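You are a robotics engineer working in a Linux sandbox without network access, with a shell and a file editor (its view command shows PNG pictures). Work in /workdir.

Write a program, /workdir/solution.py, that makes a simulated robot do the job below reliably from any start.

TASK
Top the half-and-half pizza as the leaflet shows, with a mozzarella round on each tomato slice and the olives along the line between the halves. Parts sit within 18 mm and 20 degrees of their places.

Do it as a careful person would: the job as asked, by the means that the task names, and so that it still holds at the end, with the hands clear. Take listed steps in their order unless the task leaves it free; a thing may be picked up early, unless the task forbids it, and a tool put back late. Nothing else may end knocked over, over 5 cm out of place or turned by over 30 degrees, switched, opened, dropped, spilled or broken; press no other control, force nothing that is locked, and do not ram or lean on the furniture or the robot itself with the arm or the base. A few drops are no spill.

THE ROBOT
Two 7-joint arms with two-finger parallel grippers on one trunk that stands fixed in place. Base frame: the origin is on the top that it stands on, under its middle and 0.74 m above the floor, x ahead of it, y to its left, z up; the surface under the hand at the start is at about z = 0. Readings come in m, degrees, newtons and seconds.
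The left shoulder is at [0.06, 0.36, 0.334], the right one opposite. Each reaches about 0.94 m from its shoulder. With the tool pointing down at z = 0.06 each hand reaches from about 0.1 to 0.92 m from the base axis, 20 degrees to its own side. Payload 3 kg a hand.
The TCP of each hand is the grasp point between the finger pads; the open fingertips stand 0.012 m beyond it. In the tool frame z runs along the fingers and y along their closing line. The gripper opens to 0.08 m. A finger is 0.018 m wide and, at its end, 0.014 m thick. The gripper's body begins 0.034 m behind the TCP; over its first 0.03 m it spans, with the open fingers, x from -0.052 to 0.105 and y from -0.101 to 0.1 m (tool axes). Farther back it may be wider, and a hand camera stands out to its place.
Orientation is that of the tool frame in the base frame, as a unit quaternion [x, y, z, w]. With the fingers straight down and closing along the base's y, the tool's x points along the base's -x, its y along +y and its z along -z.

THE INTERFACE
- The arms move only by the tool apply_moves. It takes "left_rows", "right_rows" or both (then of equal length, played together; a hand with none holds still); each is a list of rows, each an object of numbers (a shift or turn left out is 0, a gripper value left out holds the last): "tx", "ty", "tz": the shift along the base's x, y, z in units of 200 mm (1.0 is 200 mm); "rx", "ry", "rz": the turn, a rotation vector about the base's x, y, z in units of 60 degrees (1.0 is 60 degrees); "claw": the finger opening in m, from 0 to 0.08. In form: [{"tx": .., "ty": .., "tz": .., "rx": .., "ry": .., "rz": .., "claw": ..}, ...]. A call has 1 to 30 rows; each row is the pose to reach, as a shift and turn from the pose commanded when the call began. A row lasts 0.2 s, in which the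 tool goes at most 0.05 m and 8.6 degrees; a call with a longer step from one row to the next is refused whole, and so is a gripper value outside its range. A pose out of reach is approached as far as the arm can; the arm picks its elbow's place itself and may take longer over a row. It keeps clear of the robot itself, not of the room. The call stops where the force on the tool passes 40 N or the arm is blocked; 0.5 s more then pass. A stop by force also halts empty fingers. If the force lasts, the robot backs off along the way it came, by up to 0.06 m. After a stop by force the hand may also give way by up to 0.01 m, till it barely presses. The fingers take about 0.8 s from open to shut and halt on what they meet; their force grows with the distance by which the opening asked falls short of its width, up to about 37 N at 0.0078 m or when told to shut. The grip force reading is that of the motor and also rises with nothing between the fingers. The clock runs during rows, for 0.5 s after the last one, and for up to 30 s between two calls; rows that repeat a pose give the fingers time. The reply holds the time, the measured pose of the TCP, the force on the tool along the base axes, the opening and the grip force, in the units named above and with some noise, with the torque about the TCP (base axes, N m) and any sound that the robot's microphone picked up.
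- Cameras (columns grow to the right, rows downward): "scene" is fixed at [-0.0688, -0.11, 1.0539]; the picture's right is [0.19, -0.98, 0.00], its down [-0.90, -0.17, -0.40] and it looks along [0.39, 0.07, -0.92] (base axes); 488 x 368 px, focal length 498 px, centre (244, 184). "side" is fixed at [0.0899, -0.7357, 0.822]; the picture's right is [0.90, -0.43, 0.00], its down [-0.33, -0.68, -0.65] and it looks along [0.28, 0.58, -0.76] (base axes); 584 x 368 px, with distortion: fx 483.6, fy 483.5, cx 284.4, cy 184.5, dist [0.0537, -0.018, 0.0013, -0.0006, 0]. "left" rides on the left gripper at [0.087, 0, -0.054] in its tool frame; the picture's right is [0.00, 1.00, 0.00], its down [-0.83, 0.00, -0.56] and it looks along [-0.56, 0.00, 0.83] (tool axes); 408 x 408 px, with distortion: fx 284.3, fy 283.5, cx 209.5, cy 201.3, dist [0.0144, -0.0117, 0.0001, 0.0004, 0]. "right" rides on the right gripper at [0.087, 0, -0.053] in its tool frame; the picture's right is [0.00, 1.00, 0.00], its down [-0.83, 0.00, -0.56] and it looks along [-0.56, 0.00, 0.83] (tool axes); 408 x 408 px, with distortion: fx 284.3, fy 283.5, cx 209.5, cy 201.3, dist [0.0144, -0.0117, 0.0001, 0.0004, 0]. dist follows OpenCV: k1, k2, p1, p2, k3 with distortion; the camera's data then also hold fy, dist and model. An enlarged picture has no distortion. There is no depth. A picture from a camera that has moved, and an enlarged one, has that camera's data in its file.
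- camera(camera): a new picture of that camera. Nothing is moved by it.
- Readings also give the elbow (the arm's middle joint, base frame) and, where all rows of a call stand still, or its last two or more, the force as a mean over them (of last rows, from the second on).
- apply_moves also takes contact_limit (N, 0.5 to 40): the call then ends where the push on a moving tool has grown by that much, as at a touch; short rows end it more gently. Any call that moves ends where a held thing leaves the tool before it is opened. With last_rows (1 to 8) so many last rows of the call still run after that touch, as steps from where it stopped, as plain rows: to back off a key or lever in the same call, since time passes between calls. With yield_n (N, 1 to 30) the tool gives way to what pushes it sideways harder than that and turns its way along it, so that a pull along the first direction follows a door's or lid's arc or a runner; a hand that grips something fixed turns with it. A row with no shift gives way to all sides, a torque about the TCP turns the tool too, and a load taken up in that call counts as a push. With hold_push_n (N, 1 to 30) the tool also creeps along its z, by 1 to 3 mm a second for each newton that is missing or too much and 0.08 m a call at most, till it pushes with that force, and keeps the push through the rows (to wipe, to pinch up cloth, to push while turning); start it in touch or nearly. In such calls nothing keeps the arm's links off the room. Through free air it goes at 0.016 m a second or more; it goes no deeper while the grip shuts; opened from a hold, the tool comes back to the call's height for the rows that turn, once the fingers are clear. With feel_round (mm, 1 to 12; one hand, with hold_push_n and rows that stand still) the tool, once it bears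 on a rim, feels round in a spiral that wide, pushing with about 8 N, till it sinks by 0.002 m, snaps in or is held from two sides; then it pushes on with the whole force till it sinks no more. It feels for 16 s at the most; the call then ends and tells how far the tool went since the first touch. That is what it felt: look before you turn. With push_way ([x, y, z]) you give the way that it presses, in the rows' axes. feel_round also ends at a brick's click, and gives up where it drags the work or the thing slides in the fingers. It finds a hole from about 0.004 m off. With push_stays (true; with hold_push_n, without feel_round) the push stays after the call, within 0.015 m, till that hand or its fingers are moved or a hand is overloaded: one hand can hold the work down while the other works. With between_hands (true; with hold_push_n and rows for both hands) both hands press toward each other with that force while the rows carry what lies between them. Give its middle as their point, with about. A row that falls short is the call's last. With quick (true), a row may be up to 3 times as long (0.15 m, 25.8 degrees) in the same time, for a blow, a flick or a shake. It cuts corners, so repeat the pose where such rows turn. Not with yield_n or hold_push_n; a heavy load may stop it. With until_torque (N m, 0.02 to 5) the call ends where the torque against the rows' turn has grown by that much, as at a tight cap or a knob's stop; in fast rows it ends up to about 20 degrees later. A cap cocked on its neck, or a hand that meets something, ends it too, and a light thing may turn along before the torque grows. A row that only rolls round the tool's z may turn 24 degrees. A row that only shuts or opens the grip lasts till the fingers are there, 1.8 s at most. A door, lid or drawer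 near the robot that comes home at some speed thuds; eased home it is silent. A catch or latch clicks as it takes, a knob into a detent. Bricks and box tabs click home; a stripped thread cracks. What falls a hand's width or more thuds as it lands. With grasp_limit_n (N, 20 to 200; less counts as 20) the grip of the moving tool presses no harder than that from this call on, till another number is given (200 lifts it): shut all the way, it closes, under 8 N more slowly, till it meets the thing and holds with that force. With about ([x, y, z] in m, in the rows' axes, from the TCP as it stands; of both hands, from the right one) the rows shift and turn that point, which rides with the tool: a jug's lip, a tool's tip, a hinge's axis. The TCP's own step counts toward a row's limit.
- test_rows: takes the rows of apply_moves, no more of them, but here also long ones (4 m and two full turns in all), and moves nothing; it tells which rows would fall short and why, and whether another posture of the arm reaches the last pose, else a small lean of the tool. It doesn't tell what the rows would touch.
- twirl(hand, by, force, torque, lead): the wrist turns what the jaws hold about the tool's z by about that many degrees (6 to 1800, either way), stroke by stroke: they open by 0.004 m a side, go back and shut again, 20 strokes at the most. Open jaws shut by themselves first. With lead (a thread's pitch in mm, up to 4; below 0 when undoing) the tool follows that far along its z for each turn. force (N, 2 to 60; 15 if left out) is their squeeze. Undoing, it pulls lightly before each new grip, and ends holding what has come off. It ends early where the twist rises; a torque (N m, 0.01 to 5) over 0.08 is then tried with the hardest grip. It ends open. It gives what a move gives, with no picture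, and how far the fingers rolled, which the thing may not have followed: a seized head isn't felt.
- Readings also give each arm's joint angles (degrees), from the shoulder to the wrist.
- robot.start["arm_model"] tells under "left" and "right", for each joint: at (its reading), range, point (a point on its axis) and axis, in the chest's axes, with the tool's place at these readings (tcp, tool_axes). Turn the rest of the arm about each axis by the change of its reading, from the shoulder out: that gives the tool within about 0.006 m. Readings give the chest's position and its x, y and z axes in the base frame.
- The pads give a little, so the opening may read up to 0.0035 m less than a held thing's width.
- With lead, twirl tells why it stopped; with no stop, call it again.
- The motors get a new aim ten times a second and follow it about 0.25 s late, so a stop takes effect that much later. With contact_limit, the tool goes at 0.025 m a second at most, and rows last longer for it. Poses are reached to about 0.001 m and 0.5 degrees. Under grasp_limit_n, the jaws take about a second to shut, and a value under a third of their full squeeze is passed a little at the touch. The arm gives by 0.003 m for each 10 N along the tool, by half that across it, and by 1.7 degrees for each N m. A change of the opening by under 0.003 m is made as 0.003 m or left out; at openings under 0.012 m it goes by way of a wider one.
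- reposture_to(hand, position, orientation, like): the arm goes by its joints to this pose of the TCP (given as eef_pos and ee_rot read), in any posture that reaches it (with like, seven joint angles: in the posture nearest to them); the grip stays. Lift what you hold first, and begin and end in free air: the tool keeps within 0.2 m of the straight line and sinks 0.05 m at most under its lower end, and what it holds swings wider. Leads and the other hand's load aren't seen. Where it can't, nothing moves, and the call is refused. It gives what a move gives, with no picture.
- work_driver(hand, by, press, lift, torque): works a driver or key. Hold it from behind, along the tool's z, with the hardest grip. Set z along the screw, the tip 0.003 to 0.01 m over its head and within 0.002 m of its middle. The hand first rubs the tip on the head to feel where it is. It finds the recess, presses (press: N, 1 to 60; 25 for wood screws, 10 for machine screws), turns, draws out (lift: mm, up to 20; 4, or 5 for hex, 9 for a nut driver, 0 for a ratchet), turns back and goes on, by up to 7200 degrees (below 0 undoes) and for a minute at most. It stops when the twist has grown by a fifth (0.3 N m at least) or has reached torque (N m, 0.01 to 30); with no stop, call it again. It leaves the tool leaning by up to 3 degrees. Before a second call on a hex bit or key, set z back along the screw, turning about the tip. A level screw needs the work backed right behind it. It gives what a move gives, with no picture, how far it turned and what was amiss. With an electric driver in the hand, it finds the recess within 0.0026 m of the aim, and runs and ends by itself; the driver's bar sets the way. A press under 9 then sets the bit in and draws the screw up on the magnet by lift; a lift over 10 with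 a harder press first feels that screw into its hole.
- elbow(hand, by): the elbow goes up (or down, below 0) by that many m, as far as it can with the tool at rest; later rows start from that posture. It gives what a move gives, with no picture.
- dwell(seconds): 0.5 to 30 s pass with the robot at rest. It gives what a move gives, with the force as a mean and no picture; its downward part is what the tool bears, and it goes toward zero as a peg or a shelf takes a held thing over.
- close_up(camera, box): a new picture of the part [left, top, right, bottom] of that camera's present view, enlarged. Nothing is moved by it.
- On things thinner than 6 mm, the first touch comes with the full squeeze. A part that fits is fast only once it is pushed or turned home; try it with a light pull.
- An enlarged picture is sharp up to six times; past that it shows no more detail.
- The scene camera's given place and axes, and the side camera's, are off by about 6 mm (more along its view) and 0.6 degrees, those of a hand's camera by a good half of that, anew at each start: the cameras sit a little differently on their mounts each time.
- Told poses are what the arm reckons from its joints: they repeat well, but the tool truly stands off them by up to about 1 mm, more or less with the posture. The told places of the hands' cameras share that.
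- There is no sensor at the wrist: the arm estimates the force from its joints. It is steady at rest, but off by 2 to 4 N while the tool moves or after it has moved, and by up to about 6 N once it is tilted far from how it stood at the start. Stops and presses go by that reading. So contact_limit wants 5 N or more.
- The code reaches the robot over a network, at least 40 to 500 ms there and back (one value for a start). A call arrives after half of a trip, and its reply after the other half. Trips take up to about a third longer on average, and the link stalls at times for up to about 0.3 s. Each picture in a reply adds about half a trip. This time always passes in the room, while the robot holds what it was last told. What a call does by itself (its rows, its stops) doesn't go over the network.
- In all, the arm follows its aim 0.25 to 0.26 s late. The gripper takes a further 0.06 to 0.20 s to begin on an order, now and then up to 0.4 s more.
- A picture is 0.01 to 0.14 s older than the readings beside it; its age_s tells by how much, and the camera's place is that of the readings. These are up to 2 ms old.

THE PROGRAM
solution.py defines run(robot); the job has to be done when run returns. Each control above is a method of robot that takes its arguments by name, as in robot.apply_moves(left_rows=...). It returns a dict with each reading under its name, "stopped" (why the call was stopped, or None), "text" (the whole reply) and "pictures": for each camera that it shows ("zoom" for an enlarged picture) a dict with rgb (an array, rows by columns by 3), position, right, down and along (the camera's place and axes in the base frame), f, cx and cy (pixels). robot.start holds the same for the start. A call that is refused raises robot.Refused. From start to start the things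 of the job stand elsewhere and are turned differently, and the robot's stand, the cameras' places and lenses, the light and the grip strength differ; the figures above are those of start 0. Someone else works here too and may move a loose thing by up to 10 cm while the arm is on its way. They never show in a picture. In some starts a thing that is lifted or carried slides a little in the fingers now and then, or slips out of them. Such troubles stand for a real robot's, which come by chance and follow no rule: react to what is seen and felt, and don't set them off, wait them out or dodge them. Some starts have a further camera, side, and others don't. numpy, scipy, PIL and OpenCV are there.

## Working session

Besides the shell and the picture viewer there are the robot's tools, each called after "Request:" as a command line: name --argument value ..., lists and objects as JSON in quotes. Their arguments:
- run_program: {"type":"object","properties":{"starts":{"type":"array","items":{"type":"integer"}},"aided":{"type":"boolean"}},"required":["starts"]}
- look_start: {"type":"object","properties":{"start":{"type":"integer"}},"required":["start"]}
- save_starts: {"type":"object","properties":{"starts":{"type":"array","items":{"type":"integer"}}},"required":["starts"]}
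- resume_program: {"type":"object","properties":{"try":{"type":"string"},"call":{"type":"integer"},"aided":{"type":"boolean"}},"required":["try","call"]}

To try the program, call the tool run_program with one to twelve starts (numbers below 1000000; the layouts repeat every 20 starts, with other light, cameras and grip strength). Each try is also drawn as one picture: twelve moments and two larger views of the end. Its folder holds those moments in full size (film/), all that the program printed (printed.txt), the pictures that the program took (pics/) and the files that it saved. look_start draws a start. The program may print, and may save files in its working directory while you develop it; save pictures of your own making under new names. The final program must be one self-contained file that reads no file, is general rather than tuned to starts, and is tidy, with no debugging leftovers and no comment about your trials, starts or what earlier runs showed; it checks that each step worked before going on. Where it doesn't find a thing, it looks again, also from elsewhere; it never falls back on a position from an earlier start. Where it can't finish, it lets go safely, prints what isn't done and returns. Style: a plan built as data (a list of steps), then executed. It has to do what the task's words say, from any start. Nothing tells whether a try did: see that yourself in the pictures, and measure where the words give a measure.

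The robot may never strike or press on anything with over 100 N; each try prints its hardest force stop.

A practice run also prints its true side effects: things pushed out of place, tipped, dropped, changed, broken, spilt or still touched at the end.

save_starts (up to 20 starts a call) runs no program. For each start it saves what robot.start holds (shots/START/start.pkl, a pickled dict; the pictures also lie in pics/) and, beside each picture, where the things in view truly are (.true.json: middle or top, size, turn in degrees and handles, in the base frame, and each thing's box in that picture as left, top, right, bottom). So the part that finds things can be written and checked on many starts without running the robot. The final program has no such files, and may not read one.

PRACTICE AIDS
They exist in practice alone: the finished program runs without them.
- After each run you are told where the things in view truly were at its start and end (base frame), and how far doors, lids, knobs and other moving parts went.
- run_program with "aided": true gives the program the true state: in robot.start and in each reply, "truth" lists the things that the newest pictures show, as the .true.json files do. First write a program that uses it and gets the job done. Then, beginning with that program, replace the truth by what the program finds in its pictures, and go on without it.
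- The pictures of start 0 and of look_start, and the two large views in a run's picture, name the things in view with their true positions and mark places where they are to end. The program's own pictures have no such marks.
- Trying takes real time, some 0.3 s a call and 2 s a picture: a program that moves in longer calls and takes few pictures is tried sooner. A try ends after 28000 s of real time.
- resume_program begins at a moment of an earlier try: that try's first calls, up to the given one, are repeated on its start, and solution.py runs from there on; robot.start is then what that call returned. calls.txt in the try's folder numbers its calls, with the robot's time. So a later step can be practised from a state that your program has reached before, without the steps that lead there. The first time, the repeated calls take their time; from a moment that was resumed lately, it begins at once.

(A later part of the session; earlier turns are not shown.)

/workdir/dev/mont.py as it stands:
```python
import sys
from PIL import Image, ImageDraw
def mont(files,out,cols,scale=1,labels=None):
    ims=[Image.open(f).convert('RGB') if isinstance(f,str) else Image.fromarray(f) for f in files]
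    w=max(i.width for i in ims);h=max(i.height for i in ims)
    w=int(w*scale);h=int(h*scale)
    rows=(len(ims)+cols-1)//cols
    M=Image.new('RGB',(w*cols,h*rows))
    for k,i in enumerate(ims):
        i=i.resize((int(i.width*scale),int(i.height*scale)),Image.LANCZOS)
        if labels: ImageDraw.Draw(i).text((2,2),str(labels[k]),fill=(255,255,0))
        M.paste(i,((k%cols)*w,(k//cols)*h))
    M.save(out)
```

View /workdir/dev/m1.png

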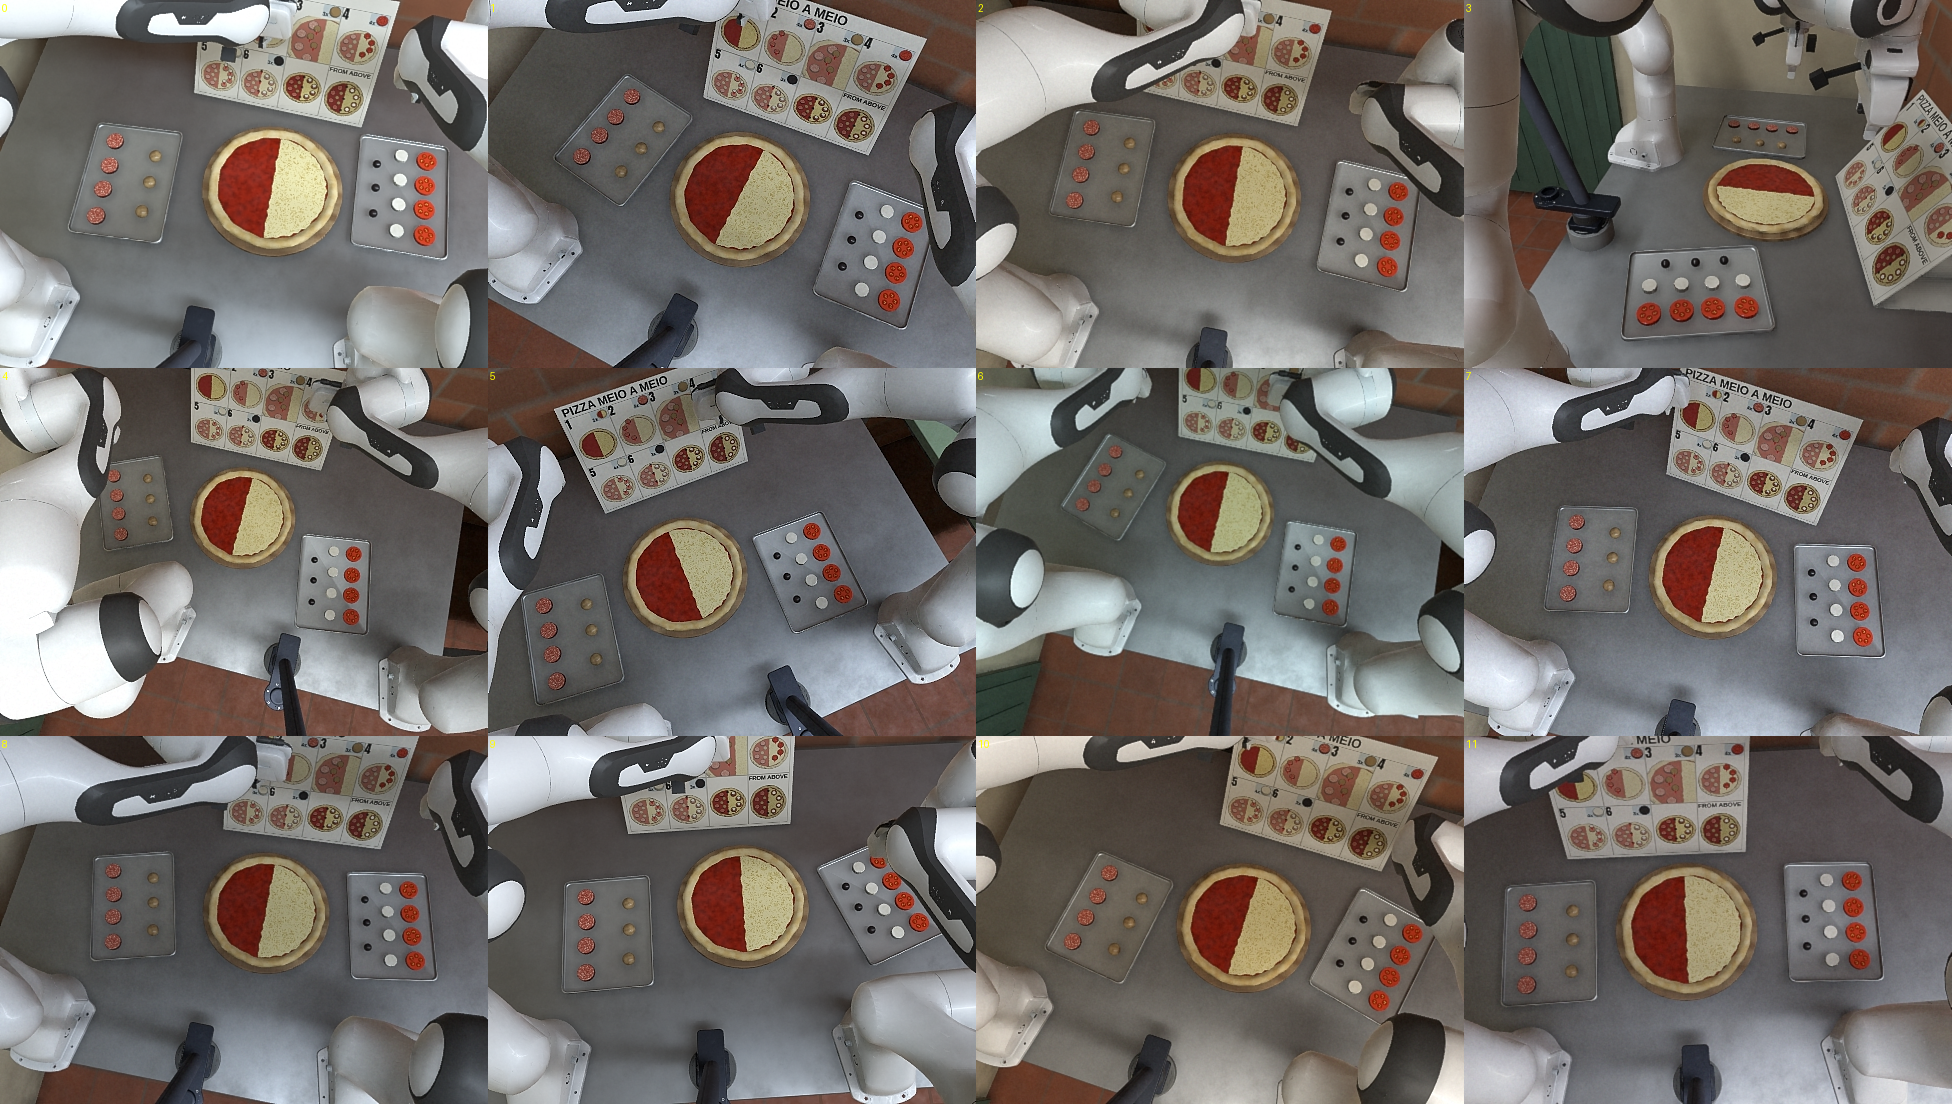

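View /workdir/dev/m2.png

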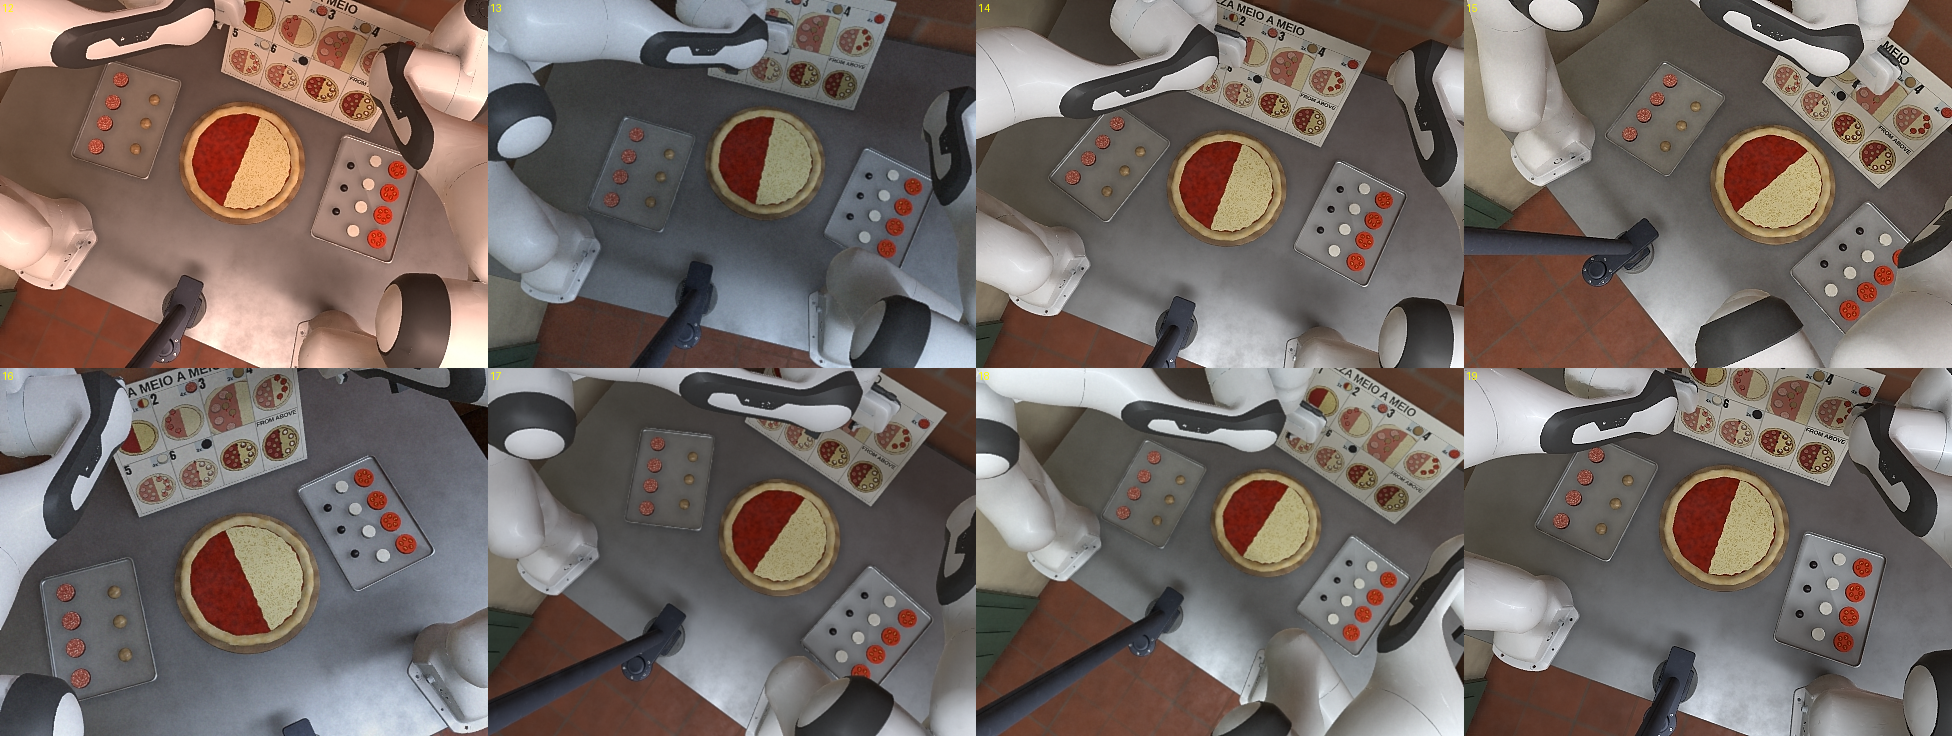

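```bash
cd /workdir; python3 -c "
import json,glob,pickle,collections
for i in range(20):
    T={}
    for f in glob.glob(f'shots/{i}/pics/*.true.json'):
        j=json.load(open(f))
        for k in j:
            if k not in('time_s','things'): print(k,j[k])
        for t in j['things']:
            T[(t['name'],tuple(t['centre']))]=t
    d=pickle.load(open(f'shots/{i}/start.pkl','rb'))
    print(i,list(d['pictures']),d['left_eef_pos'],d['right_eef_pos'],d['left_ee_rot'],d['right_ee_rot'],dict(collections.Counter(k[0] for k in T)))
    S=collections.defaultdict(list)
    for k,t in T.items(): S[k[0]].append(t)
    for n,v in S.items(): print('    ',n,v[0]['size'],v[0]['foot_top_z'],sorted(tuple(t['centre'][:2]) for t in v))
"; ls runs/002_start1 runs/002_start1/pics
```

```text
0 ['scene', 'right', 'left', 'side'] [0.5622, 0.0207, 0.2804] [0.4668, -0.364, 0.3162] [0.001, 1.0, 0.0, 0.0] [0.0, 1.0, -0.001, -0.001] {'calabresa slice': 4, 'mushroom cap': 3, 'tomato slice': 4, 'mozzarella round': 4, 'black olive': 1}
     calabresa slice [0.04, 0.039, 0.009] [0.004, 0.013] [(0.241, 0.284), (0.306, 0.287), (0.366, 0.29), (0.43, 0.295)]
     mushroom cap [0.029, 0.029, 0.016] [0.004, 0.02] [(0.27, 0.187), (0.342, 0.189), (0.409, 0.192)]
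     tomato slice [0.046, 0.045, 0.009] [0.004, 0.013] [(0.329, -0.437), (0.39, -0.434), (0.449, -0.433), (0.513, -0.434)]
     mozzarella round [0.03, 0.029, 0.012] [0.004, 0.016] [(0.328, -0.375), (0.391, -0.375), (0.452, -0.375), (0.514, -0.375)]
     black olive [0.02, 0.02, 0.02] [0.004, 0.024] [(0.358, -0.321)]
1 ['scene', 'right', 'left', 'side'] [0.5262, 0.1575, 0.3577] [0.4549, -0.3262, 0.3179] [-0.001, 1.0, 0.0, 0.0] [-0.001, 1.0, 0.0, 0.0] {'calabresa slice': 4, 'mushroom cap': 3, 'tomato slice': 4, 'mozzarella round': 4, 'black olive': 1}
     calabresa slice [0.04, 0.039, 0.009] [0.004, 0.013] [(0.251, 0.383), (0.316, 0.374), (0.374, 0.364), (0.439, 0.357)]
     mushroom cap [0.029, 0.029, 0.016] [0.004, 0.02] [(0.261, 0.283), (0.332, 0.27), (0.398, 0.26)]
     tomato slice [0.046, 0.045, 0.009] [0.004, 0.013] [(0.265, -0.377), (0.326, -0.37), (0.385, -0.365), (0.449, -0.362)]
     mozzarella round [0.03, 0.029, 0.012] [0.004, 0.016] [(0.26, -0.316), (0.323, -0.312), (0.384, -0.307), (0.446, -0.302)]
     black olive [0.02, 0.02, 0.02] [0.004, 0.024] [(0.287, -0.259)]
2 ['scene', 'right', 'left', 'side'] [0.5879, 0.1165, 0.343] [0.5139, -0.2757, 0.2625] [0.0, 1.0, 0.0, 0.0] [0.001, 1.0, 0.0, -0.001] {'calabresa slice': 4, 'mushroom cap': 3, 'tomato slice': 4, 'mozzarella round': 4, 'black olive': 1}
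     calabresa slice [0.04, 0.039, 0.009] [0.004, 0.013] [(0.302, 0.384), (0.366, 0.386), (0.426, 0.387), (0.491, 0.39)]
     mushroom cap [0.029, 0.029, 0.016] [0.004, 0.02] [(0.328, 0.286), (0.4, 0.286), (0.467, 0.288)]
     tomato slice [0.046, 0.045, 0.009] [0.004, 0.013] [(0.274, -0.365), (0.336, -0.367), (0.395, -0.371), (0.458, -0.378)]
     mozzarella round [0.03, 0.029, 0.012] [0.004, 0.016] [(0.278, -0.303), (0.341, -0.309), (0.402, -0.314), (0.464, -0.318)]
     black olive [0.02, 0.02, 0.02] [0.004, 0.024] [(0.313, -0.252)]
3 ['scene', 'right', 'left', 'side'] [0.4123, 0.452, 0.2602] [0.5401, 0.0712, 0.3192] [-0.001, 1.0, 0.0, 0.0] [-0.001, 1.0, 0.0, 0.0] {'calabresa slice': 4, 'mushroom cap': 3, 'tomato slice': 4, 'mozzarella round': 4, 'black olive': 1}
     calabresa slice [0.04, 0.039, 0.009] [0.004, 0.013] [(0.255, 0.565), (0.32, 0.563), (0.379, 0.561), (0.444, 0.56)]
     mushroom cap [0.029, 0.029, 0.016] [0.004, 0.02] [(0.275, 0.466), (0.347, 0.462), (0.414, 0.459)]
     tomato slice [0.046, 0.045, 0.009] [0.004, 0.013] [(0.191, -0.182), (0.25, -0.164), (0.307, -0.149), (0.369, -0.135)]
     mozzarella round [0.03, 0.029, 0.012] [0.004, 0.016] [(0.175, -0.123), (0.236, -0.108), (0.295, -0.092), (0.356, -0.076)]
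     black olive [0.02, 0.02, 0.02] [0.004, 0.024] [(0.191, -0.063)]
4 ['scene', 'right', 'left', 'side'] [0.3718, 0.5686, 0.3452] [0.5934, 0.002, 0.2781] [0.0, 1.0, 0.0, 0.0] [0.001, 1.0, 0.0, -0.001] {'calabresa slice': 4, 'mushroom cap': 3, 'tomato slice': 4, 'mozzarella round': 4, 'black olive': 1}
     calabresa slice [0.04, 0.039, 0.009] [0.004, 0.013] [(0.237, 0.55), (0.296, 0.577), (0.351, 0.601), (0.409, 0.629)]
     mushroom cap [0.029, 0.029, 0.016] [0.004, 0.02] [(0.299, 0.471), (0.366, 0.498), (0.427, 0.525)]
     tomato slice [0.046, 0.045, 0.009] [0.004, 0.013] [(0.167, -0.166), (0.227, -0.154), (0.285, -0.145), (0.349, -0.138)]
     mozzarella round [0.03, 0.029, 0.012] [0.004, 0.016] [(0.157, -0.104), (0.219, -0.096), (0.28, -0.088), (0.342, -0.079)]
     black olive [0.02, 0.02, 0.02] [0.004, 0.024] [(0.18, -0.047)]
5 ['scene', 'right', 'left', 'side'] [0.5203, 0.3518, 0.3414] [0.6079, -0.1302, 0.268] [0.0, 1.0, 0.0, -0.001] [0.0, 1.0, 0.0, 0.0] {'calabresa slice': 4, 'mushroom cap': 3, 'tomato slice': 4, 'mozzarella round': 4, 'black olive': 1}
     calabresa slice [0.04, 0.039, 0.009] [0.004, 0.013] [(0.252, 0.482), (0.316, 0.475), (0.375, 0.468), (0.44, 0.463)]
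     mushroom cap [0.029, 0.029, 0.016] [0.004, 0.02] [(0.265, 0.382), (0.337, 0.372), (0.403, 0.365)]
     tomato slice [0.046, 0.045, 0.009] [0.004, 0.013] [(0.179, -0.241), (0.241, -0.24), (0.3, -0.24), (0.363, -0.244)]
     mozzarella round [0.03, 0.029, 0.012] [0.004, 0.016] [(0.179, -0.179), (0.242, -0.181), (0.304, -0.183), (0.366, -0.184)]
     black olive [0.02, 0.02, 0.02] [0.004, 0.024] [(0.211, -0.126)]
6 ['scene', 'right', 'left', 'side'] [0.5209, 0.393, 0.3041] [0.5569, -0.0577, 0.3139] [0.0, 1.0, 0.0, 0.001] [0.0, 1.0, 0.0, 0.0] {'calabresa slice': 4, 'mushroom cap': 3, 'tomato slice': 4, 'mozzarella round': 4, 'black olive': 1}
     calabresa slice [0.04, 0.039, 0.009] [0.004, 0.013] [(0.314, 0.514), (0.376, 0.496), (0.433, 0.478), (0.496, 0.462)]
     mushroom cap [0.029, 0.029, 0.016] [0.004, 0.02] [(0.309, 0.413), (0.378, 0.391), (0.442, 0.372)]
     tomato slice [0.046, 0.045, 0.009] [0.004, 0.013] [(0.177, -0.255), (0.239, -0.25), (0.298, -0.247), (0.361, -0.246)]
     mozzarella round [0.03, 0.029, 0.012] [0.004, 0.016] [(0.174, -0.193), (0.237, -0.191), (0.298, -0.189), (0.36, -0.186)]
     black olive [0.02, 0.02, 0.02] [0.004, 0.024] [(0.203, -0.138)]
7 ['scene', 'right', 'left', 'side'] [0.6383, 0.2202, 0.2828] [0.5656, -0.3757, 0.3263] [0.001, 1.0, 0.0, -0.001] [0.0, 1.0, 0.0, 0.0] {'calabresa slice': 4, 'mushroom cap': 3, 'tomato slice': 4, 'mozzarella round': 4, 'black olive': 1}
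     calabresa slice [0.04, 0.039, 0.009] [0.004, 0.013] [(0.251, 0.346), (0.314, 0.359), (0.373, 0.37), (0.436, 0.385)]
     mushroom cap [0.029, 0.029, 0.016] [0.004, 0.02] [(0.294, 0.255), (0.365, 0.267), (0.43, 0.28)]
     tomato slice [0.046, 0.045, 0.009] [0.004, 0.013] [(0.312, -0.373), (0.372, -0.358), (0.429, -0.346), (0.492, -0.335)]
     mozzarella round [0.03, 0.029, 0.012] [0.004, 0.016] [(0.299, -0.313), (0.36, -0.301), (0.421, -0.289), (0.482, -0.276)]
     black olive [0.02, 0.02, 0.02] [0.004, 0.024] [(0.318, -0.254)]
8 ['scene', 'right', 'left', 'side'] [0.5136, 0.0172, 0.3526] [0.5007, -0.4269, 0.3373] [0.0, 1.0, 0.0, 0.001] [-0.001, 1.0, 0.0, 0.0] {'calabresa slice': 4, 'mushroom cap': 3, 'tomato slice': 4, 'mozzarella round': 4, 'black olive': 1}
     calabresa slice [0.04, 0.039, 0.009] [0.004, 0.013] [(0.229, 0.267), (0.292, 0.284), (0.35, 0.298), (0.412, 0.317)]
     mushroom cap [0.029, 0.029, 0.016] [0.004, 0.02] [(0.277, 0.178), (0.348, 0.195), (0.412, 0.212)]
     tomato slice [0.046, 0.045, 0.009] [0.004, 0.013] [(0.322, -0.47), (0.382, -0.458), (0.44, -0.448), (0.503, -0.439)]
     mozzarella round [0.03, 0.029, 0.012] [0.004, 0.016] [(0.311, -0.409), (0.373, -0.4), (0.434, -0.39), (0.495, -0.38)]
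     black olive [0.02, 0.02, 0.02] [0.004, 0.024] [(0.333, -0.351)]
9 ['scene', 'right', 'left', 'side'] [0.5805, 0.031, 0.2714] [0.3335, -0.394, 0.3106] [0.0, 1.0, 0.0, 0.0] [-0.002, 1.0, 0.0, -0.001] {'calabresa slice': 4, 'mushroom cap': 3, 'tomato slice': 4, 'mozzarella round': 4, 'black olive': 1}
     calabresa slice [0.04, 0.039, 0.009] [0.004, 0.013] [(0.231, 0.282), (0.296, 0.285), (0.355, 0.286), (0.42, 0.291)]
     mushroom cap [0.029, 0.029, 0.016] [0.004, 0.02] [(0.258, 0.185), (0.33, 0.185), (0.397, 0.188)]
     tomato slice [0.046, 0.045, 0.009] [0.004, 0.013] [(0.307, -0.509), (0.364, -0.484), (0.418, -0.462), (0.478, -0.441)]
     mozzarella round [0.03, 0.029, 0.012] [0.004, 0.016] [(0.284, -0.451), (0.343, -0.429), (0.4, -0.407), (0.459, -0.385)]
     black olive [0.02, 0.02, 0.02] [0.004, 0.024] [(0.294, -0.39)]
10 ['scene', 'right', 'left', 'side'] [0.6256, 0.0401, 0.3453] [0.5176, -0.4285, 0.252] [0.0, 1.0, 0.0, 0.0] [0.0, 1.0, 0.0, 0.0] {'calabresa slice': 4, 'mushroom cap': 3, 'tomato slice': 4, 'mozzarella round': 4, 'black olive': 1}
     calabresa slice [0.04, 0.039, 0.009] [0.004, 0.013] [(0.22, 0.283), (0.284, 0.276), (0.343, 0.268), (0.408, 0.263)]
     mushroom cap [0.029, 0.029, 0.016] [0.004, 0.02] [(0.233, 0.182), (0.304, 0.172), (0.37, 0.165)]
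     tomato slice [0.046, 0.045, 0.009] [0.004, 0.013] [(0.303, -0.435), (0.363, -0.447), (0.421, -0.46), (0.482, -0.477)]
     mozzarella round [0.03, 0.029, 0.012] [0.004, 0.016] [(0.316, -0.375), (0.377, -0.39), (0.437, -0.405), (0.498, -0.419)]
     black olive [0.02, 0.02, 0.02] [0.004, 0.024] [(0.359, -0.33)]
11 ['scene', 'right', 'left', 'side'] [0.6271, 0.1814, 0.2651] [0.5568, -0.3441, 0.3096] [0.0, 1.0, 0.0, 0.0] [0.0, 1.0, 0.0, 0.001] {'calabresa slice': 4, 'mushroom cap': 3, 'tomato slice': 4, 'mozzarella round': 4, 'black olive': 1}
     calabresa slice [0.04, 0.039, 0.009] [0.004, 0.013] [(0.222, 0.366), (0.287, 0.367), (0.346, 0.368), (0.411, 0.371)]
     mushroom cap [0.029, 0.029, 0.016] [0.004, 0.02] [(0.248, 0.268), (0.32, 0.267), (0.387, 0.268)]
     tomato slice [0.046, 0.045, 0.009] [0.004, 0.013] [(0.241, -0.371), (0.302, -0.371), (0.361, -0.373), (0.424, -0.378)]
     mozzarella round [0.03, 0.029, 0.012] [0.004, 0.016] [(0.242, -0.309), (0.305, -0.313), (0.366, -0.316), (0.429, -0.318)]
     black olive [0.02, 0.02, 0.02] [0.004, 0.024] [(0.275, -0.257)]
12 ['scene', 'right', 'left', 'side'] [0.5572, 0.1792, 0.3076] [0.5989, -0.277, 0.2531] [-0.001, 1.0, 0.0, 0.0] [-0.001, 1.0, 0.0, 0.0] {'calabresa slice': 4, 'mushroom cap': 3, 'tomato slice': 4, 'mozzarella round': 4, 'black olive': 1}
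     calabresa slice [0.04, 0.039, 0.009] [0.004, 0.013] [(0.275, 0.37), (0.34, 0.376), (0.399, 0.38), (0.463, 0.388)]
     mushroom cap [0.029, 0.029, 0.016] [0.004, 0.02] [(0.308, 0.274), (0.38, 0.279), (0.446, 0.284)]
     tomato slice [0.046, 0.045, 0.009] [0.004, 0.013] [(0.325, -0.371), (0.386, -0.366), (0.445, -0.363), (0.509, -0.362)]
     mozzarella round [0.03, 0.029, 0.012] [0.004, 0.016] [(0.321, -0.309), (0.384, -0.307), (0.446, -0.305), (0.508, -0.302)]
     black olive [0.02, 0.02, 0.02] [0.004, 0.024] [(0.35, -0.254)]
13 ['scene', 'right', 'left', 'side'] [0.543, 0.0178, 0.2547] [0.3914, -0.4706, 0.2854] [0.0, 1.0, 0.0, 0.002] [-0.001, 1.0, 0.0, -0.001] {'calabresa slice': 4, 'mushroom cap': 3, 'tomato slice': 4, 'mozzarella round': 4, 'black olive': 1}
     calabresa slice [0.04, 0.039, 0.009] [0.004, 0.013] [(0.185, 0.275), (0.25, 0.271), (0.309, 0.266), (0.374, 0.264)]
     mushroom cap [0.029, 0.029, 0.016] [0.004, 0.02] [(0.202, 0.176), (0.274, 0.169), (0.341, 0.164)]
     tomato slice [0.046, 0.045, 0.009] [0.004, 0.013] [(0.221, -0.437), (0.281, -0.45), (0.338, -0.465), (0.399, -0.484)]
     mozzarella round [0.03, 0.029, 0.012] [0.004, 0.016] [(0.236, -0.377), (0.297, -0.394), (0.356, -0.411), (0.416, -0.427)]
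     black olive [0.02, 0.02, 0.02] [0.004, 0.024] [(0.28, -0.333)]
14 ['scene', 'right', 'left', 'side'] [0.5326, 0.1394, 0.3479] [0.6074, -0.3276, 0.3417] [0.001, 1.0, 0.0, 0.001] [0.0, 1.0, 0.0, 0.0] {'calabresa slice': 4, 'mushroom cap': 3, 'tomato slice': 4, 'mozzarella round': 4, 'black olive': 1}
     calabresa slice [0.04, 0.039, 0.009] [0.004, 0.013] [(0.259, 0.404), (0.322, 0.387), (0.379, 0.371), (0.442, 0.355)]
     mushroom cap [0.029, 0.029, 0.016] [0.004, 0.02] [(0.256, 0.304), (0.325, 0.282), (0.389, 0.264)]
     tomato slice [0.046, 0.045, 0.009] [0.004, 0.013] [(0.308, -0.369), (0.369, -0.376), (0.427, -0.384), (0.49, -0.395)]
     mozzarella round [0.03, 0.029, 0.012] [0.004, 0.016] [(0.316, -0.308), (0.378, -0.318), (0.438, -0.327), (0.5, -0.336)]
     black olive [0.02, 0.02, 0.02] [0.004, 0.024] [(0.354, -0.259)]
15 ['scene', 'right', 'left', 'side'] [0.5577, -0.0471, 0.305] [0.4603, -0.4887, 0.3084] [0.0, 1.0, 0.0, 0.0] [0.0, 1.0, 0.0, 0.0] {'calabresa slice': 4, 'mushroom cap': 3, 'tomato slice': 4, 'mozzarella round': 4, 'black olive': 1}
     calabresa slice [0.04, 0.039, 0.009] [0.004, 0.013] [(0.186, 0.254), (0.248, 0.272), (0.306, 0.287), (0.368, 0.307)]
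     mushroom cap [0.029, 0.029, 0.016] [0.004, 0.02] [(0.236, 0.166), (0.306, 0.183), (0.37, 0.201)]
     tomato slice [0.046, 0.045, 0.009] [0.004, 0.013] [(0.3, -0.438), (0.361, -0.436), (0.421, -0.436), (0.484, -0.438)]
     mozzarella round [0.03, 0.029, 0.012] [0.004, 0.016] [(0.299, -0.376), (0.362, -0.377), (0.424, -0.378), (0.486, -0.378)]
     black olive [0.02, 0.02, 0.02] [0.004, 0.024] [(0.331, -0.323)]
16 ['scene', 'right', 'left', 'side'] [0.6428, 0.1541, 0.325] [0.59, -0.3697, 0.3072] [0.0, 1.0, 0.0, 0.0] [0.0, 1.0, 0.0, 0.0] {'calabresa slice': 4, 'mushroom cap': 3, 'tomato slice': 4, 'mozzarella round': 4, 'black olive': 1}
     calabresa slice [0.04, 0.039, 0.009] [0.004, 0.013] [(0.326, 0.36), (0.39, 0.351), (0.449, 0.341), (0.513, 0.333)]
     mushroom cap [0.029, 0.029, 0.016] [0.004, 0.02] [(0.335, 0.26), (0.406, 0.247), (0.472, 0.236)]
     tomato slice [0.046, 0.045, 0.009] [0.004, 0.013] [(0.313, -0.401), (0.374, -0.396), (0.433, -0.393), (0.496, -0.392)]
     mozzarella round [0.03, 0.029, 0.012] [0.004, 0.016] [(0.309, -0.339), (0.372, -0.337), (0.433, -0.335), (0.496, -0.332)]
     black olive [0.02, 0.02, 0.02] [0.004, 0.024] [(0.338, -0.284)]
17 ['scene', 'right', 'left', 'side'] [0.5563, -0.0622, 0.3385] [0.4861, -0.4636, 0.285] [0.0, 1.0, 0.0, 0.0] [0.0, 1.0, 0.0, 0.0] {'calabresa slice': 4, 'mushroom cap': 3, 'tomato slice': 4, 'mozzarella round': 4, 'black olive': 1}
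     calabresa slice [0.04, 0.039, 0.009] [0.004, 0.013] [(0.242, 0.243), (0.299, 0.273), (0.353, 0.3), (0.409, 0.332)]
     mushroom cap [0.029, 0.029, 0.016] [0.004, 0.02] [(0.309, 0.167), (0.374, 0.199), (0.433, 0.23)]
     tomato slice [0.046, 0.045, 0.009] [0.004, 0.013] [(0.201, -0.446), (0.262, -0.453), (0.321, -0.461), (0.383, -0.473)]
     mozzarella round [0.03, 0.029, 0.012] [0.004, 0.016] [(0.21, -0.385), (0.272, -0.395), (0.332, -0.405), (0.394, -0.414)]
     black olive [0.02, 0.02, 0.02] [0.004, 0.024] [(0.249, -0.336)]
18 ['scene', 'right', 'left', 'side'] [0.4855, 0.0014, 0.3295] [0.3743, -0.5054, 0.3508] [-0.001, 1.0, -0.001, 0.001] [0.0, 1.0, 0.0, 0.0] {'calabresa slice': 4, 'mushroom cap': 3, 'tomato slice': 4, 'mozzarella round': 4, 'black olive': 1}
     calabresa slice [0.04, 0.039, 0.009] [0.004, 0.013] [(0.176, 0.269), (0.241, 0.277), (0.3, 0.282), (0.364, 0.292)]
     mushroom cap [0.029, 0.029, 0.016] [0.004, 0.02] [(0.211, 0.174), (0.283, 0.18), (0.349, 0.187)]
     tomato slice [0.046, 0.045, 0.009] [0.004, 0.013] [(0.244, -0.453), (0.305, -0.456), (0.364, -0.46), (0.427, -0.467)]
     mozzarella round [0.03, 0.029, 0.012] [0.004, 0.016] [(0.248, -0.392), (0.31, -0.398), (0.371, -0.403), (0.434, -0.408)]
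     black olive [0.02, 0.02, 0.02] [0.004, 0.024] [(0.283, -0.341)]
19 ['scene', 'right', 'left', 'side'] [0.5143, 0.2197, 0.2529] [0.5612, -0.2557, 0.2644] [0.0, 1.0, 0.0, 0.0] [0.0, 1.0, 0.0, 0.001] {'calabresa slice': 4, 'mushroom cap': 3, 'tomato slice': 4, 'mozzarella round': 4, 'black olive': 1}
     calabresa slice [0.04, 0.039, 0.009] [0.004, 0.013] [(0.264, 0.393), (0.328, 0.387), (0.388, 0.38), (0.452, 0.375)]
     mushroom cap [0.029, 0.029, 0.016] [0.004, 0.02] [(0.277, 0.293), (0.349, 0.283), (0.415, 0.276)]
     tomato slice [0.046, 0.045, 0.009] [0.004, 0.013] [(0.206, -0.341), (0.267, -0.338), (0.326, -0.336), (0.39, -0.338)]
     mozzarella round [0.03, 0.029, 0.012] [0.004, 0.016] [(0.204, -0.279), (0.267, -0.279), (0.329, -0.279), (0.391, -0.278)]
     black olive [0.02, 0.02, 0.02] [0.004, 0.024] [(0.235, -0.225)]
runs/002_start1:
pics

runs/002_start1/pics:
000_left.json
000_left.png
000_right.json
000_right.png
000_scene.json
000_scene.png
000_side.json
000_side.png
```

View /workdir/runs/002_start1/pics/000_scene.png

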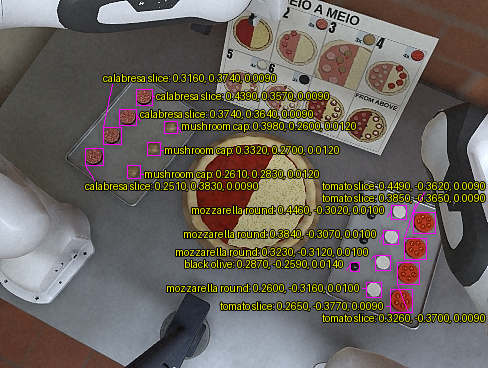

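```bash
cd /workdir; cat > dev/lib.py <<'E'
import numpy as np, cv2, pickle
from scipy.spatial.transform import Rotation as Rot
DOWN=Rot.from_quat([0,1,0,0])
def ori(yaw=0,pitch=0):
    return Rot.from_euler('z',yaw,degrees=True)*Rot.from_euler('y',pitch,degrees=True)*DOWN
class Arms:
    def __init__(s,robot):
        s.r=robot; s.last=robot.start
        s.cmd={h:(np.array(robot.start[h+'_eef_pos']),Rot.from_quat(robot.start[h+'_ee_rot'])) for h in('left','right')}
    def go(s,step=0.04,extra=0,claw=None,kw={},**t):
        n=1
        D={}
        for h,(p,R) in t.items():
            d=np.array(p)-s.cmd[h][0]; w=(R*s.cmd[h][1].inv()).as_rotvec(degrees=True)
            D[h]=(d,w)
            n=max(n,int(np.ceil(np.linalg.norm(d)/step)),int(np.ceil(np.linalg.norm(w)/8)))
        a={}
        for h,(d,w) in D.items():
            rows=[]
            for i in list(range(1,n+1))+[n]*extra:
                f=i/n
                r=dict(zip(('tx','ty','tz','rx','ry','rz'),map(float,np.r_[d*f/.2,w*f/60])))
                if claw is not None: r['claw']=claw
                rows.append(r)
            a[h+'_rows']=rows
        s.last=s.r.apply_moves(**a,**kw)
        for h in t:
            s.cmd[h]=(np.array(t[h][0],float),t[h][1])
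            if s.last['stopped']: s.cmd[h]=(np.array(s.last[h+'_eef_pos']),Rot.from_quat(s.last[h+'_ee_rot']))
        return s.last
E
cat dev/lib.py > solution.py; cat >> solution.py <<'E'
def run(robot):
    A=Arms(robot)
    r=A.go(left=([0.35,0.6,0.35],ori()),right=([0.35,-0.6,0.35],ori()))
    print(r['text']); print(list(r['pictures']), [k for k in r])
    r=robot.camera(camera='scene'); print(r['text'])
    P=r['pictures']['scene']
    r=robot.close_up(camera='scene',box=[190,0,400,140]); print(r['text']); print({k:(v if k!='rgb' else v.shape) for k,v in r['pictures']['zoom'].items()})
    r=robot.close_up(camera='scene',box=[310,60,380,130]);print({k:(v if k!='rgb' else v.shape) for k,v in r['pictures']['zoom'].items()})
    r=robot.close_up(camera='scene',box=[195,110,355,270])
    r=A.go(left=([0.45,-0.1,0.3],ori(0,-20)))
    print(r['text'])
    r=robot.camera(camera='left')
    r=robot.close_up(camera='left',box=[0,0,408,408]);print({k:(v if k!='rgb' else v.shape) for k,v in r['pictures']['zoom'].items()})
    r=A.go(left=([0.40,-0.07,0.2],ori(0,30)))
    print(r['text'])
    r=robot.camera(camera='left')
E
```

```text
(no output)
```

Request:
run_program --starts '[0]' --aided true

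```text
start 0: the program ran to its end; ended at 12 s after 10 calls; force stops 1, the hardest at 40 N; side effects: none; picture: runs/003_start0/film.png
truly, at the start (base frame, m): calabresa slice middle [0.241, 0.284, 0.009], turned -168.0 degrees; calabresa slice middle [0.306, 0.287, 0.009], turned -107.0 degrees; calabresa slice middle [0.366, 0.29, 0.009], turned -92.0 degrees; calabresa slice middle [0.43, 0.295, 0.009], turned -121.0 degrees; mushroom cap middle [0.27, 0.187, 0.012], turned -157.0 degrees; mushroom cap middle [0.342, 0.189, 0.012], turned 16.0 degrees; mushroom cap middle [0.409, 0.192, 0.012], turned 34.0 degrees; tomato slice middle [0.329, -0.437, 0.009], turned 135.0 degrees; tomato slice middle [0.39, -0.434, 0.009], turned -159.0 degrees; tomato slice middle [0.449, -0.433, 0.009], turned -82.0 degrees; tomato slice middle [0.513, -0.434, 0.009], turned -109.0 degrees; mozzarella round middle [0.328, -0.375, 0.01], turned -68.0 degrees; mozzarella round middle [0.391, -0.375, 0.01], turned -149.0 degrees; mozzarella round middle [0.452, -0.375, 0.01], turned 73.0 degrees; mozzarella round middle [0.514, -0.375, 0.01], turned 2.0 degrees; black olive middle [0.358, -0.321, 0.014], turned -131.0 degrees
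truly, at the end (base frame, m): calabresa slice middle [0.241, 0.284, 0.009], turned -168.0 degrees; calabresa slice middle [0.306, 0.287, 0.009], turned -107.0 degrees; calabresa slice middle [0.366, 0.29, 0.009], turned -92.0 degrees; calabresa slice middle [0.43, 0.295, 0.009], turned -121.0 degrees; mushroom cap middle [0.27, 0.187, 0.012], turned -157.0 degrees; mushroom cap middle [0.342, 0.189, 0.012], turned 16.0 degrees; mushroom cap middle [0.409, 0.192, 0.012], turned 34.0 degrees; tomato slice middle [0.329, -0.437, 0.009], turned 135.0 degrees; tomato slice middle [0.39, -0.434, 0.009], turned -159.0 degrees; tomato slice middle [0.449, -0.433, 0.009], turned -82.0 degrees; tomato slice middle [0.513, -0.434, 0.009], turned -109.0 degrees; mozzarella round middle [0.328, -0.375, 0.01], turned -68.0 degrees; mozzarella round middle [0.391, -0.375, 0.01], turned -149.0 degrees; mozzarella round middle [0.452, -0.375, 0.01], turned 73.0 degrees; mozzarella round middle [0.514, -0.375, 0.01], turned 2.0 degrees; black olive middle [0.358, -0.321, 0.014], turned -131.0 degrees
 'stopped in row 16 (left hand)', 'truth', 'pictures']
taken
2.32 times; it has an f, cx and cy of its own
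{'position': array([-0.0688, -0.11  ,  1.0539]), 'right': array([ 0.1854, -0.9827,  0.    ]), 'down': array([-0.901 , -0.17  , -0.3992]), 'along': array([ 0.3923,  0.074 , -0.9169]), 'f': 1156.1, 'cx': 125.5, 'cy': 427.6, 'age_s': 0.097, 'rgb': (368, 488, 3)}
{'position': array([-0.0688, -0.11  ,  1.0539]), 'right': array([ 0.1854, -0.9827,  0.    ]), 'down': array([-0.901 , -0.17  , -0.3992]), 'along': array([ 0.3923,  0.074 , -0.9169]), 'f': 2615.4, 'cx': -287.0, 'cy': 651.9, 'age_s': 0.101, 'rgb': (368, 488, 3)}
clock: 8.9
left_eef_pos: [0.451, -0.1004, 0.3006]
left_ee_rot: [-0.002, 0.985, 0.0, 0.174]
left_force: [1.0, -0.8, -1.4]
left_ft_torque: [0.14, 0.29, 0.0]
left_gripper_width: 0.08
left_grip_force: 0.1
left_joint angles: [22.7, 7.2, 30.8, 119.0, -28.0, 45.8, 71.3]
left_elbow: [0.1449, 0.2781, 0.6391]
right_eef_pos: [0.361, -0.577, 0.3473]
right_ee_rot: [0.0, 1.0, -0.001, 0.0]
right_force: [-1.4, 0.1, 0.3]
right_ft_torque: [0.05, -0.17, 0.18]
right_gripper_width: 0.08
right_grip_force: 0.1
right_joint angles: [-16.1, -33.9, -17.7, 147.6, -10.9, 65.4, -26.4]
right_elbow: [-0.054, -0.3531, 0.6399]
left joints allow a turn about the tool's z of: [280.0, -50.0]
chest position: [0.0, -0.0002, 0.3341]
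chest axes: [[1.0, 0.0, 0.0], [0.0, 1.0, 0.0], [0.0, 0.0, 1.0]]
stops so far: 1, the hardest at 40 N
{'position': array([ 0.3506, -0.1013,  0.3212]), 'right': array([-0.0031,  1.    , -0.0091]), 'down': array([0.5823, 0.0092, 0.813 ]), 'along': array([ 0.813 , -0.0028, -0.5823]), 'f': 283.9, 'cx': 209.7, 'cy': 201.3, 'age_s': 0.114, 'rgb': (408, 408, 3)}
clock: 11.5
left_eef_pos: [0.4009, -0.0701, 0.2009]
left_ee_rot: [-0.005, 0.966, -0.002, -0.258]
left_force: [0.6, -0.3, -2.4]
left_ft_torque: [-0.03, 0.31, 0.13]
left_gripper_width: 0.08
left_grip_force: 0.0
left_joint angles: [13.8, 24.6, 34.2, 109.7, 9.0, 70.2, 43.9]
left_elbow: [0.2371, 0.269, 0.5931]
right_eef_pos: [0.3611, -0.5769, 0.3471]
right_ee_rot: [0.0, 1.0, -0.001, 0.0]
right_force: [-1.4, 0.1, 0.4]
right_ft_torque: [0.06, -0.18, 0.18]
right_gripper_width: 0.08
right_grip_force: 0.0
right_joint angles: [-16.1, -33.9, -17.7, 147.6, -10.9, 65.4, -26.4]
right_elbow: [-0.054, -0.3531, 0.6399]
left joints allow a turn about the tool's z of: [290.0, -80.0]
chest position: [0.0, -0.0002, 0.3341]
chest axes: [[1.0, 0.0, 0.0], [0.0, 1.0, 0.0], [0.0, 0.0, 1.0]]
stops so far: 1, the hardest at 40 N
```

```bash
cd /workdir/runs/003_start0; ls . pics film; head -c 3000 printed.txt; cat calls.txt
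```

```text
.:
calls.txt
film
film.png
pics
printed.txt
solution.py

film:
00_0s.png
01_0s.png
02_4s.png
03_4s.png
04_4s.png
05_4s.png
06_9s.png
07_9s.png
08_9s.png
09_9s.png
10_12s.png
11_12s.png

pics:
000_left.json
000_left.png
000_right.json
000_right.png
000_scene.json
000_scene.png
000_side.json
000_side.png
002_scene.json
002_scene.png
003_zoom.json
003_zoom.png
004_zoom.json
004_zoom.png
005_zoom.json
005_zoom.png
007_left.json
007_left.png
009_zoom.json
009_zoom.png
011_left.json
011_left.png
clock: 3.8
left_eef_pos: [0.3703, 0.5388, 0.3429]
left_ee_rot: [0.008, 1.0, -0.003, 0.0]
left_force: [2.2, -3.0, -2.2]
left_ft_torque: [0.24, 0.27, -0.19]
left_gripper_width: 0.08
left_grip_force: 0.1
left_joint angles: [1.3, -39.2, -28.1, 149.4, -18.5, 67.6, -14.7]
left_elbow: [-0.0832, 0.4019, 0.625]
right_eef_pos: [0.3608, -0.5775, 0.3473]
right_ee_rot: [0.0, 1.0, -0.001, -0.001]
right_force: [-1.3, 0.2, 0.6]
right_ft_torque: [-0.06, -0.08, 0.13]
right_gripper_width: 0.08
right_grip_force: 0.1
right_joint angles: [-16.1, -33.9, -17.7, 147.5, -10.9, 65.5, -26.4]
right_elbow: [-0.054, -0.3531, 0.6399]
left joints allow a turn about the tool's z of: [230.0, -210.0]
right joints allow a turn about the tool's z of: [210.0, -230.0]
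chest position: [0.0, -0.0002, 0.3341]
chest axes: [[1.0, 0.0, 0.0], [0.0, 1.0, 0.0], [0.0, 0.0, 1.0]]
stops so far: 1, the hardest at 40 N
stopped in row 16 (left hand): the force on the tool passed its limit at 40 N (the readings are from after the stop); the commanded pose is now the measured one
[] ['stopped', 'text', 'clock', 'left_eef_pos', 'left_ee_rot', 'left_force', 'left_ft_torque', 'left_gripper_width', 'left_grip_force', 'left_joint angles', 'left_elbow', 'right_eef_pos', 'right_ee_rot', 'right_force', 'right_ft_torque', 'right_gripper_width', 'right_grip_force', 'right_joint angles', 'right_elbow', "left joints allow a turn about the tool's z of", "right joints allow a turn about the tool's z of", 'chest position', 'chest axes', 'stops so far', 'stopped in row 16 (left hand)', 'truth', 'pictures']
taken
2.32 times; it has an f, cx and cy of its own
{'position': array([-0.0688, -0.11  ,  1.0539]), 'right': array([ 0.1854, -0.9827,  0.    ]), 'down': array([-0.901 , -0.17  , -0.3992]), 'along': array([ 0.3923,  0.074 , -0.9169]), 'f': 1156.1, 'cx': 125.5, 'cy': 427.6, 'age_s': 0.097, 'rgb': (368, 488, 3)}
{'position': array([-0.0688, -0.11  ,  1.0539]), 'right': array([ 0.1854, -0.9827,  0.    ]), 'down': array([-0.901 , -0.17  , -0.3992]), 'along': array([ 0.3923,  0.074 , -0.9169]), 'f': 2615.4, 'cx': -287.0, 'cy': 651.9, 'age_s': 0.101, 'rgb': (368, 488, 3)}
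clock: 8.9
left_eef_pos: [0.451, -0.1004, 0.3006]
left_ee_rot: [-0.002, 0.985, 0.0, 0.174]
left_force: [1.0, -0.8, -1.4]
left_ft_torque: [0.14, 0.29, 0.0]
left_gripper_width: 0.08
left_grip_force: 0.1
left_joint angles: [22.7, 7.2, 30.8, 119.0, -28.0, 45.8, 71.3]
left_elbow: [0.1449, 0.2781, 0.6391]
right_eef_pos: [0.361, -0.577, 0.3473]
right_ee_rot: [0.0, 1.0, -0.001, 0.0]
right_force: [-1.4, 0.1, 0.3]
right_ft_torque: [0.05, -0.17, 0.18]
right_gripper_width: 0.08
right_grip_force: 0.1
right_joint angles: [-16.1, -33.9, -17.7, 147.6, -10.9, 65.4, -26.4]
right_elbow: [-0.054, -0.3531, 0.6399]
left joints allow a turn about the tool's z of: [280.0, -50.0]
chest position: [0.0, -0.0002, 0.3341]
chest axes: [[1.0, 0.0, 0.0], [0.0, 1.0, 0.0], [0.0, 0.0, 1.0]]
stops so far: 1, the hardest at 40 N
{'position': array([ 0.3506, -0.1013,  0.3212]), 'right': arra1 3.8 s apply_moves
2 4.0 s camera
3 4.2 s close_up
4 4.5 s close_up
5 4.8 s close_up
6 8.9 s apply_moves
7 9.1 s camera
8 9.4 s close_up
9 11.5 s apply_moves
10 11.7 s camera
```

View /workdir/runs/003_start0/film.png

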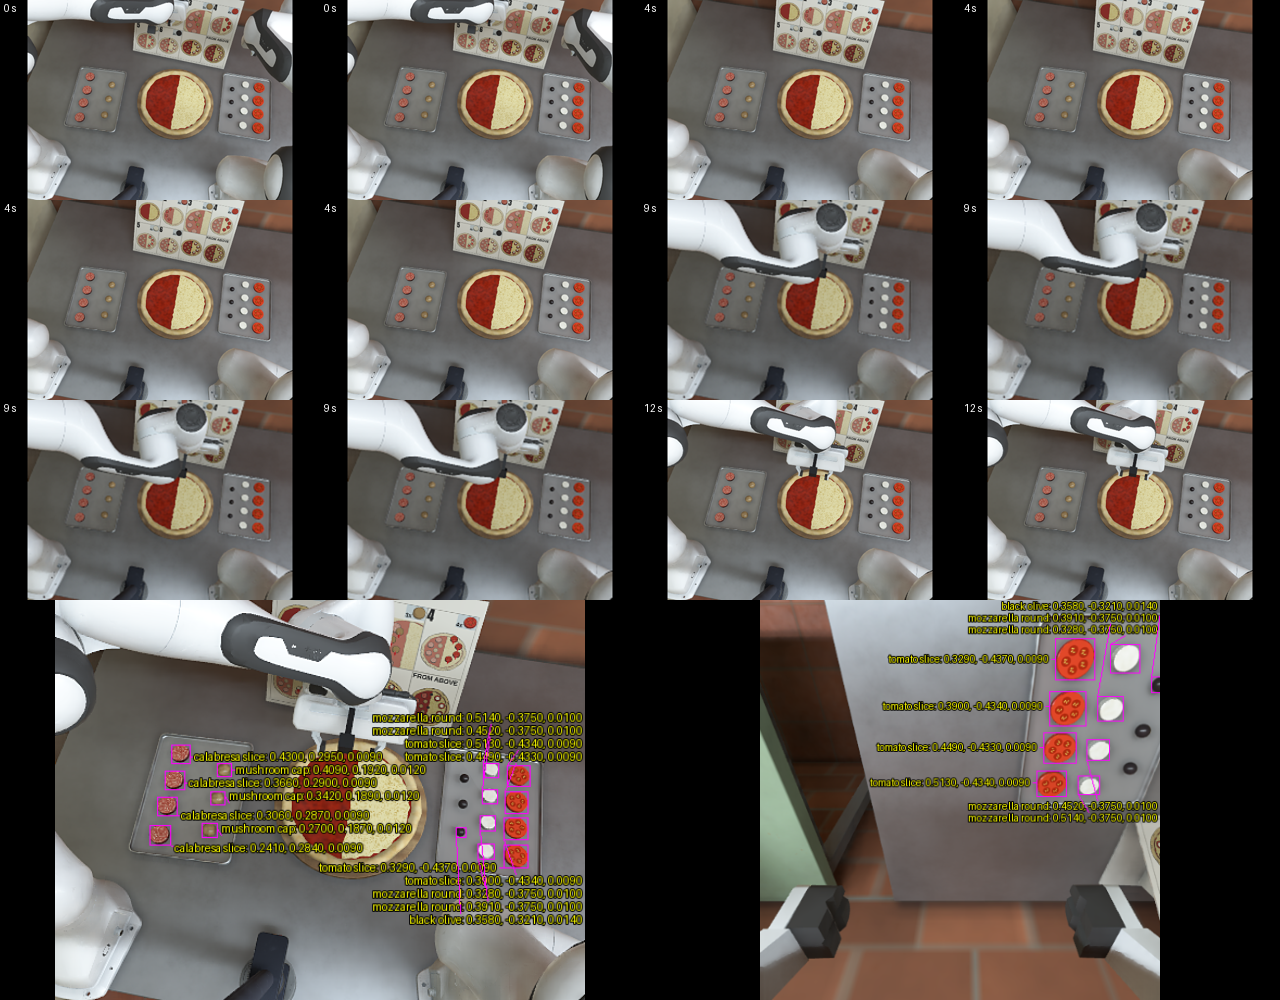

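```bash
cd /workdir/dev; python3 -c "
from mont import *
d='../runs/003_start0/pics/'
mont([d+x+'.png' for x in ['002_scene','003_zoom','004_zoom','005_zoom','007_left','011_left']],'m1.png',3,1.3)
mont([f'../shots/{i}/pics/000_side.png' for i in range(0,12)],'m2.png',4,0.8,labels=range(12))
"
```

```text
(no output)
```

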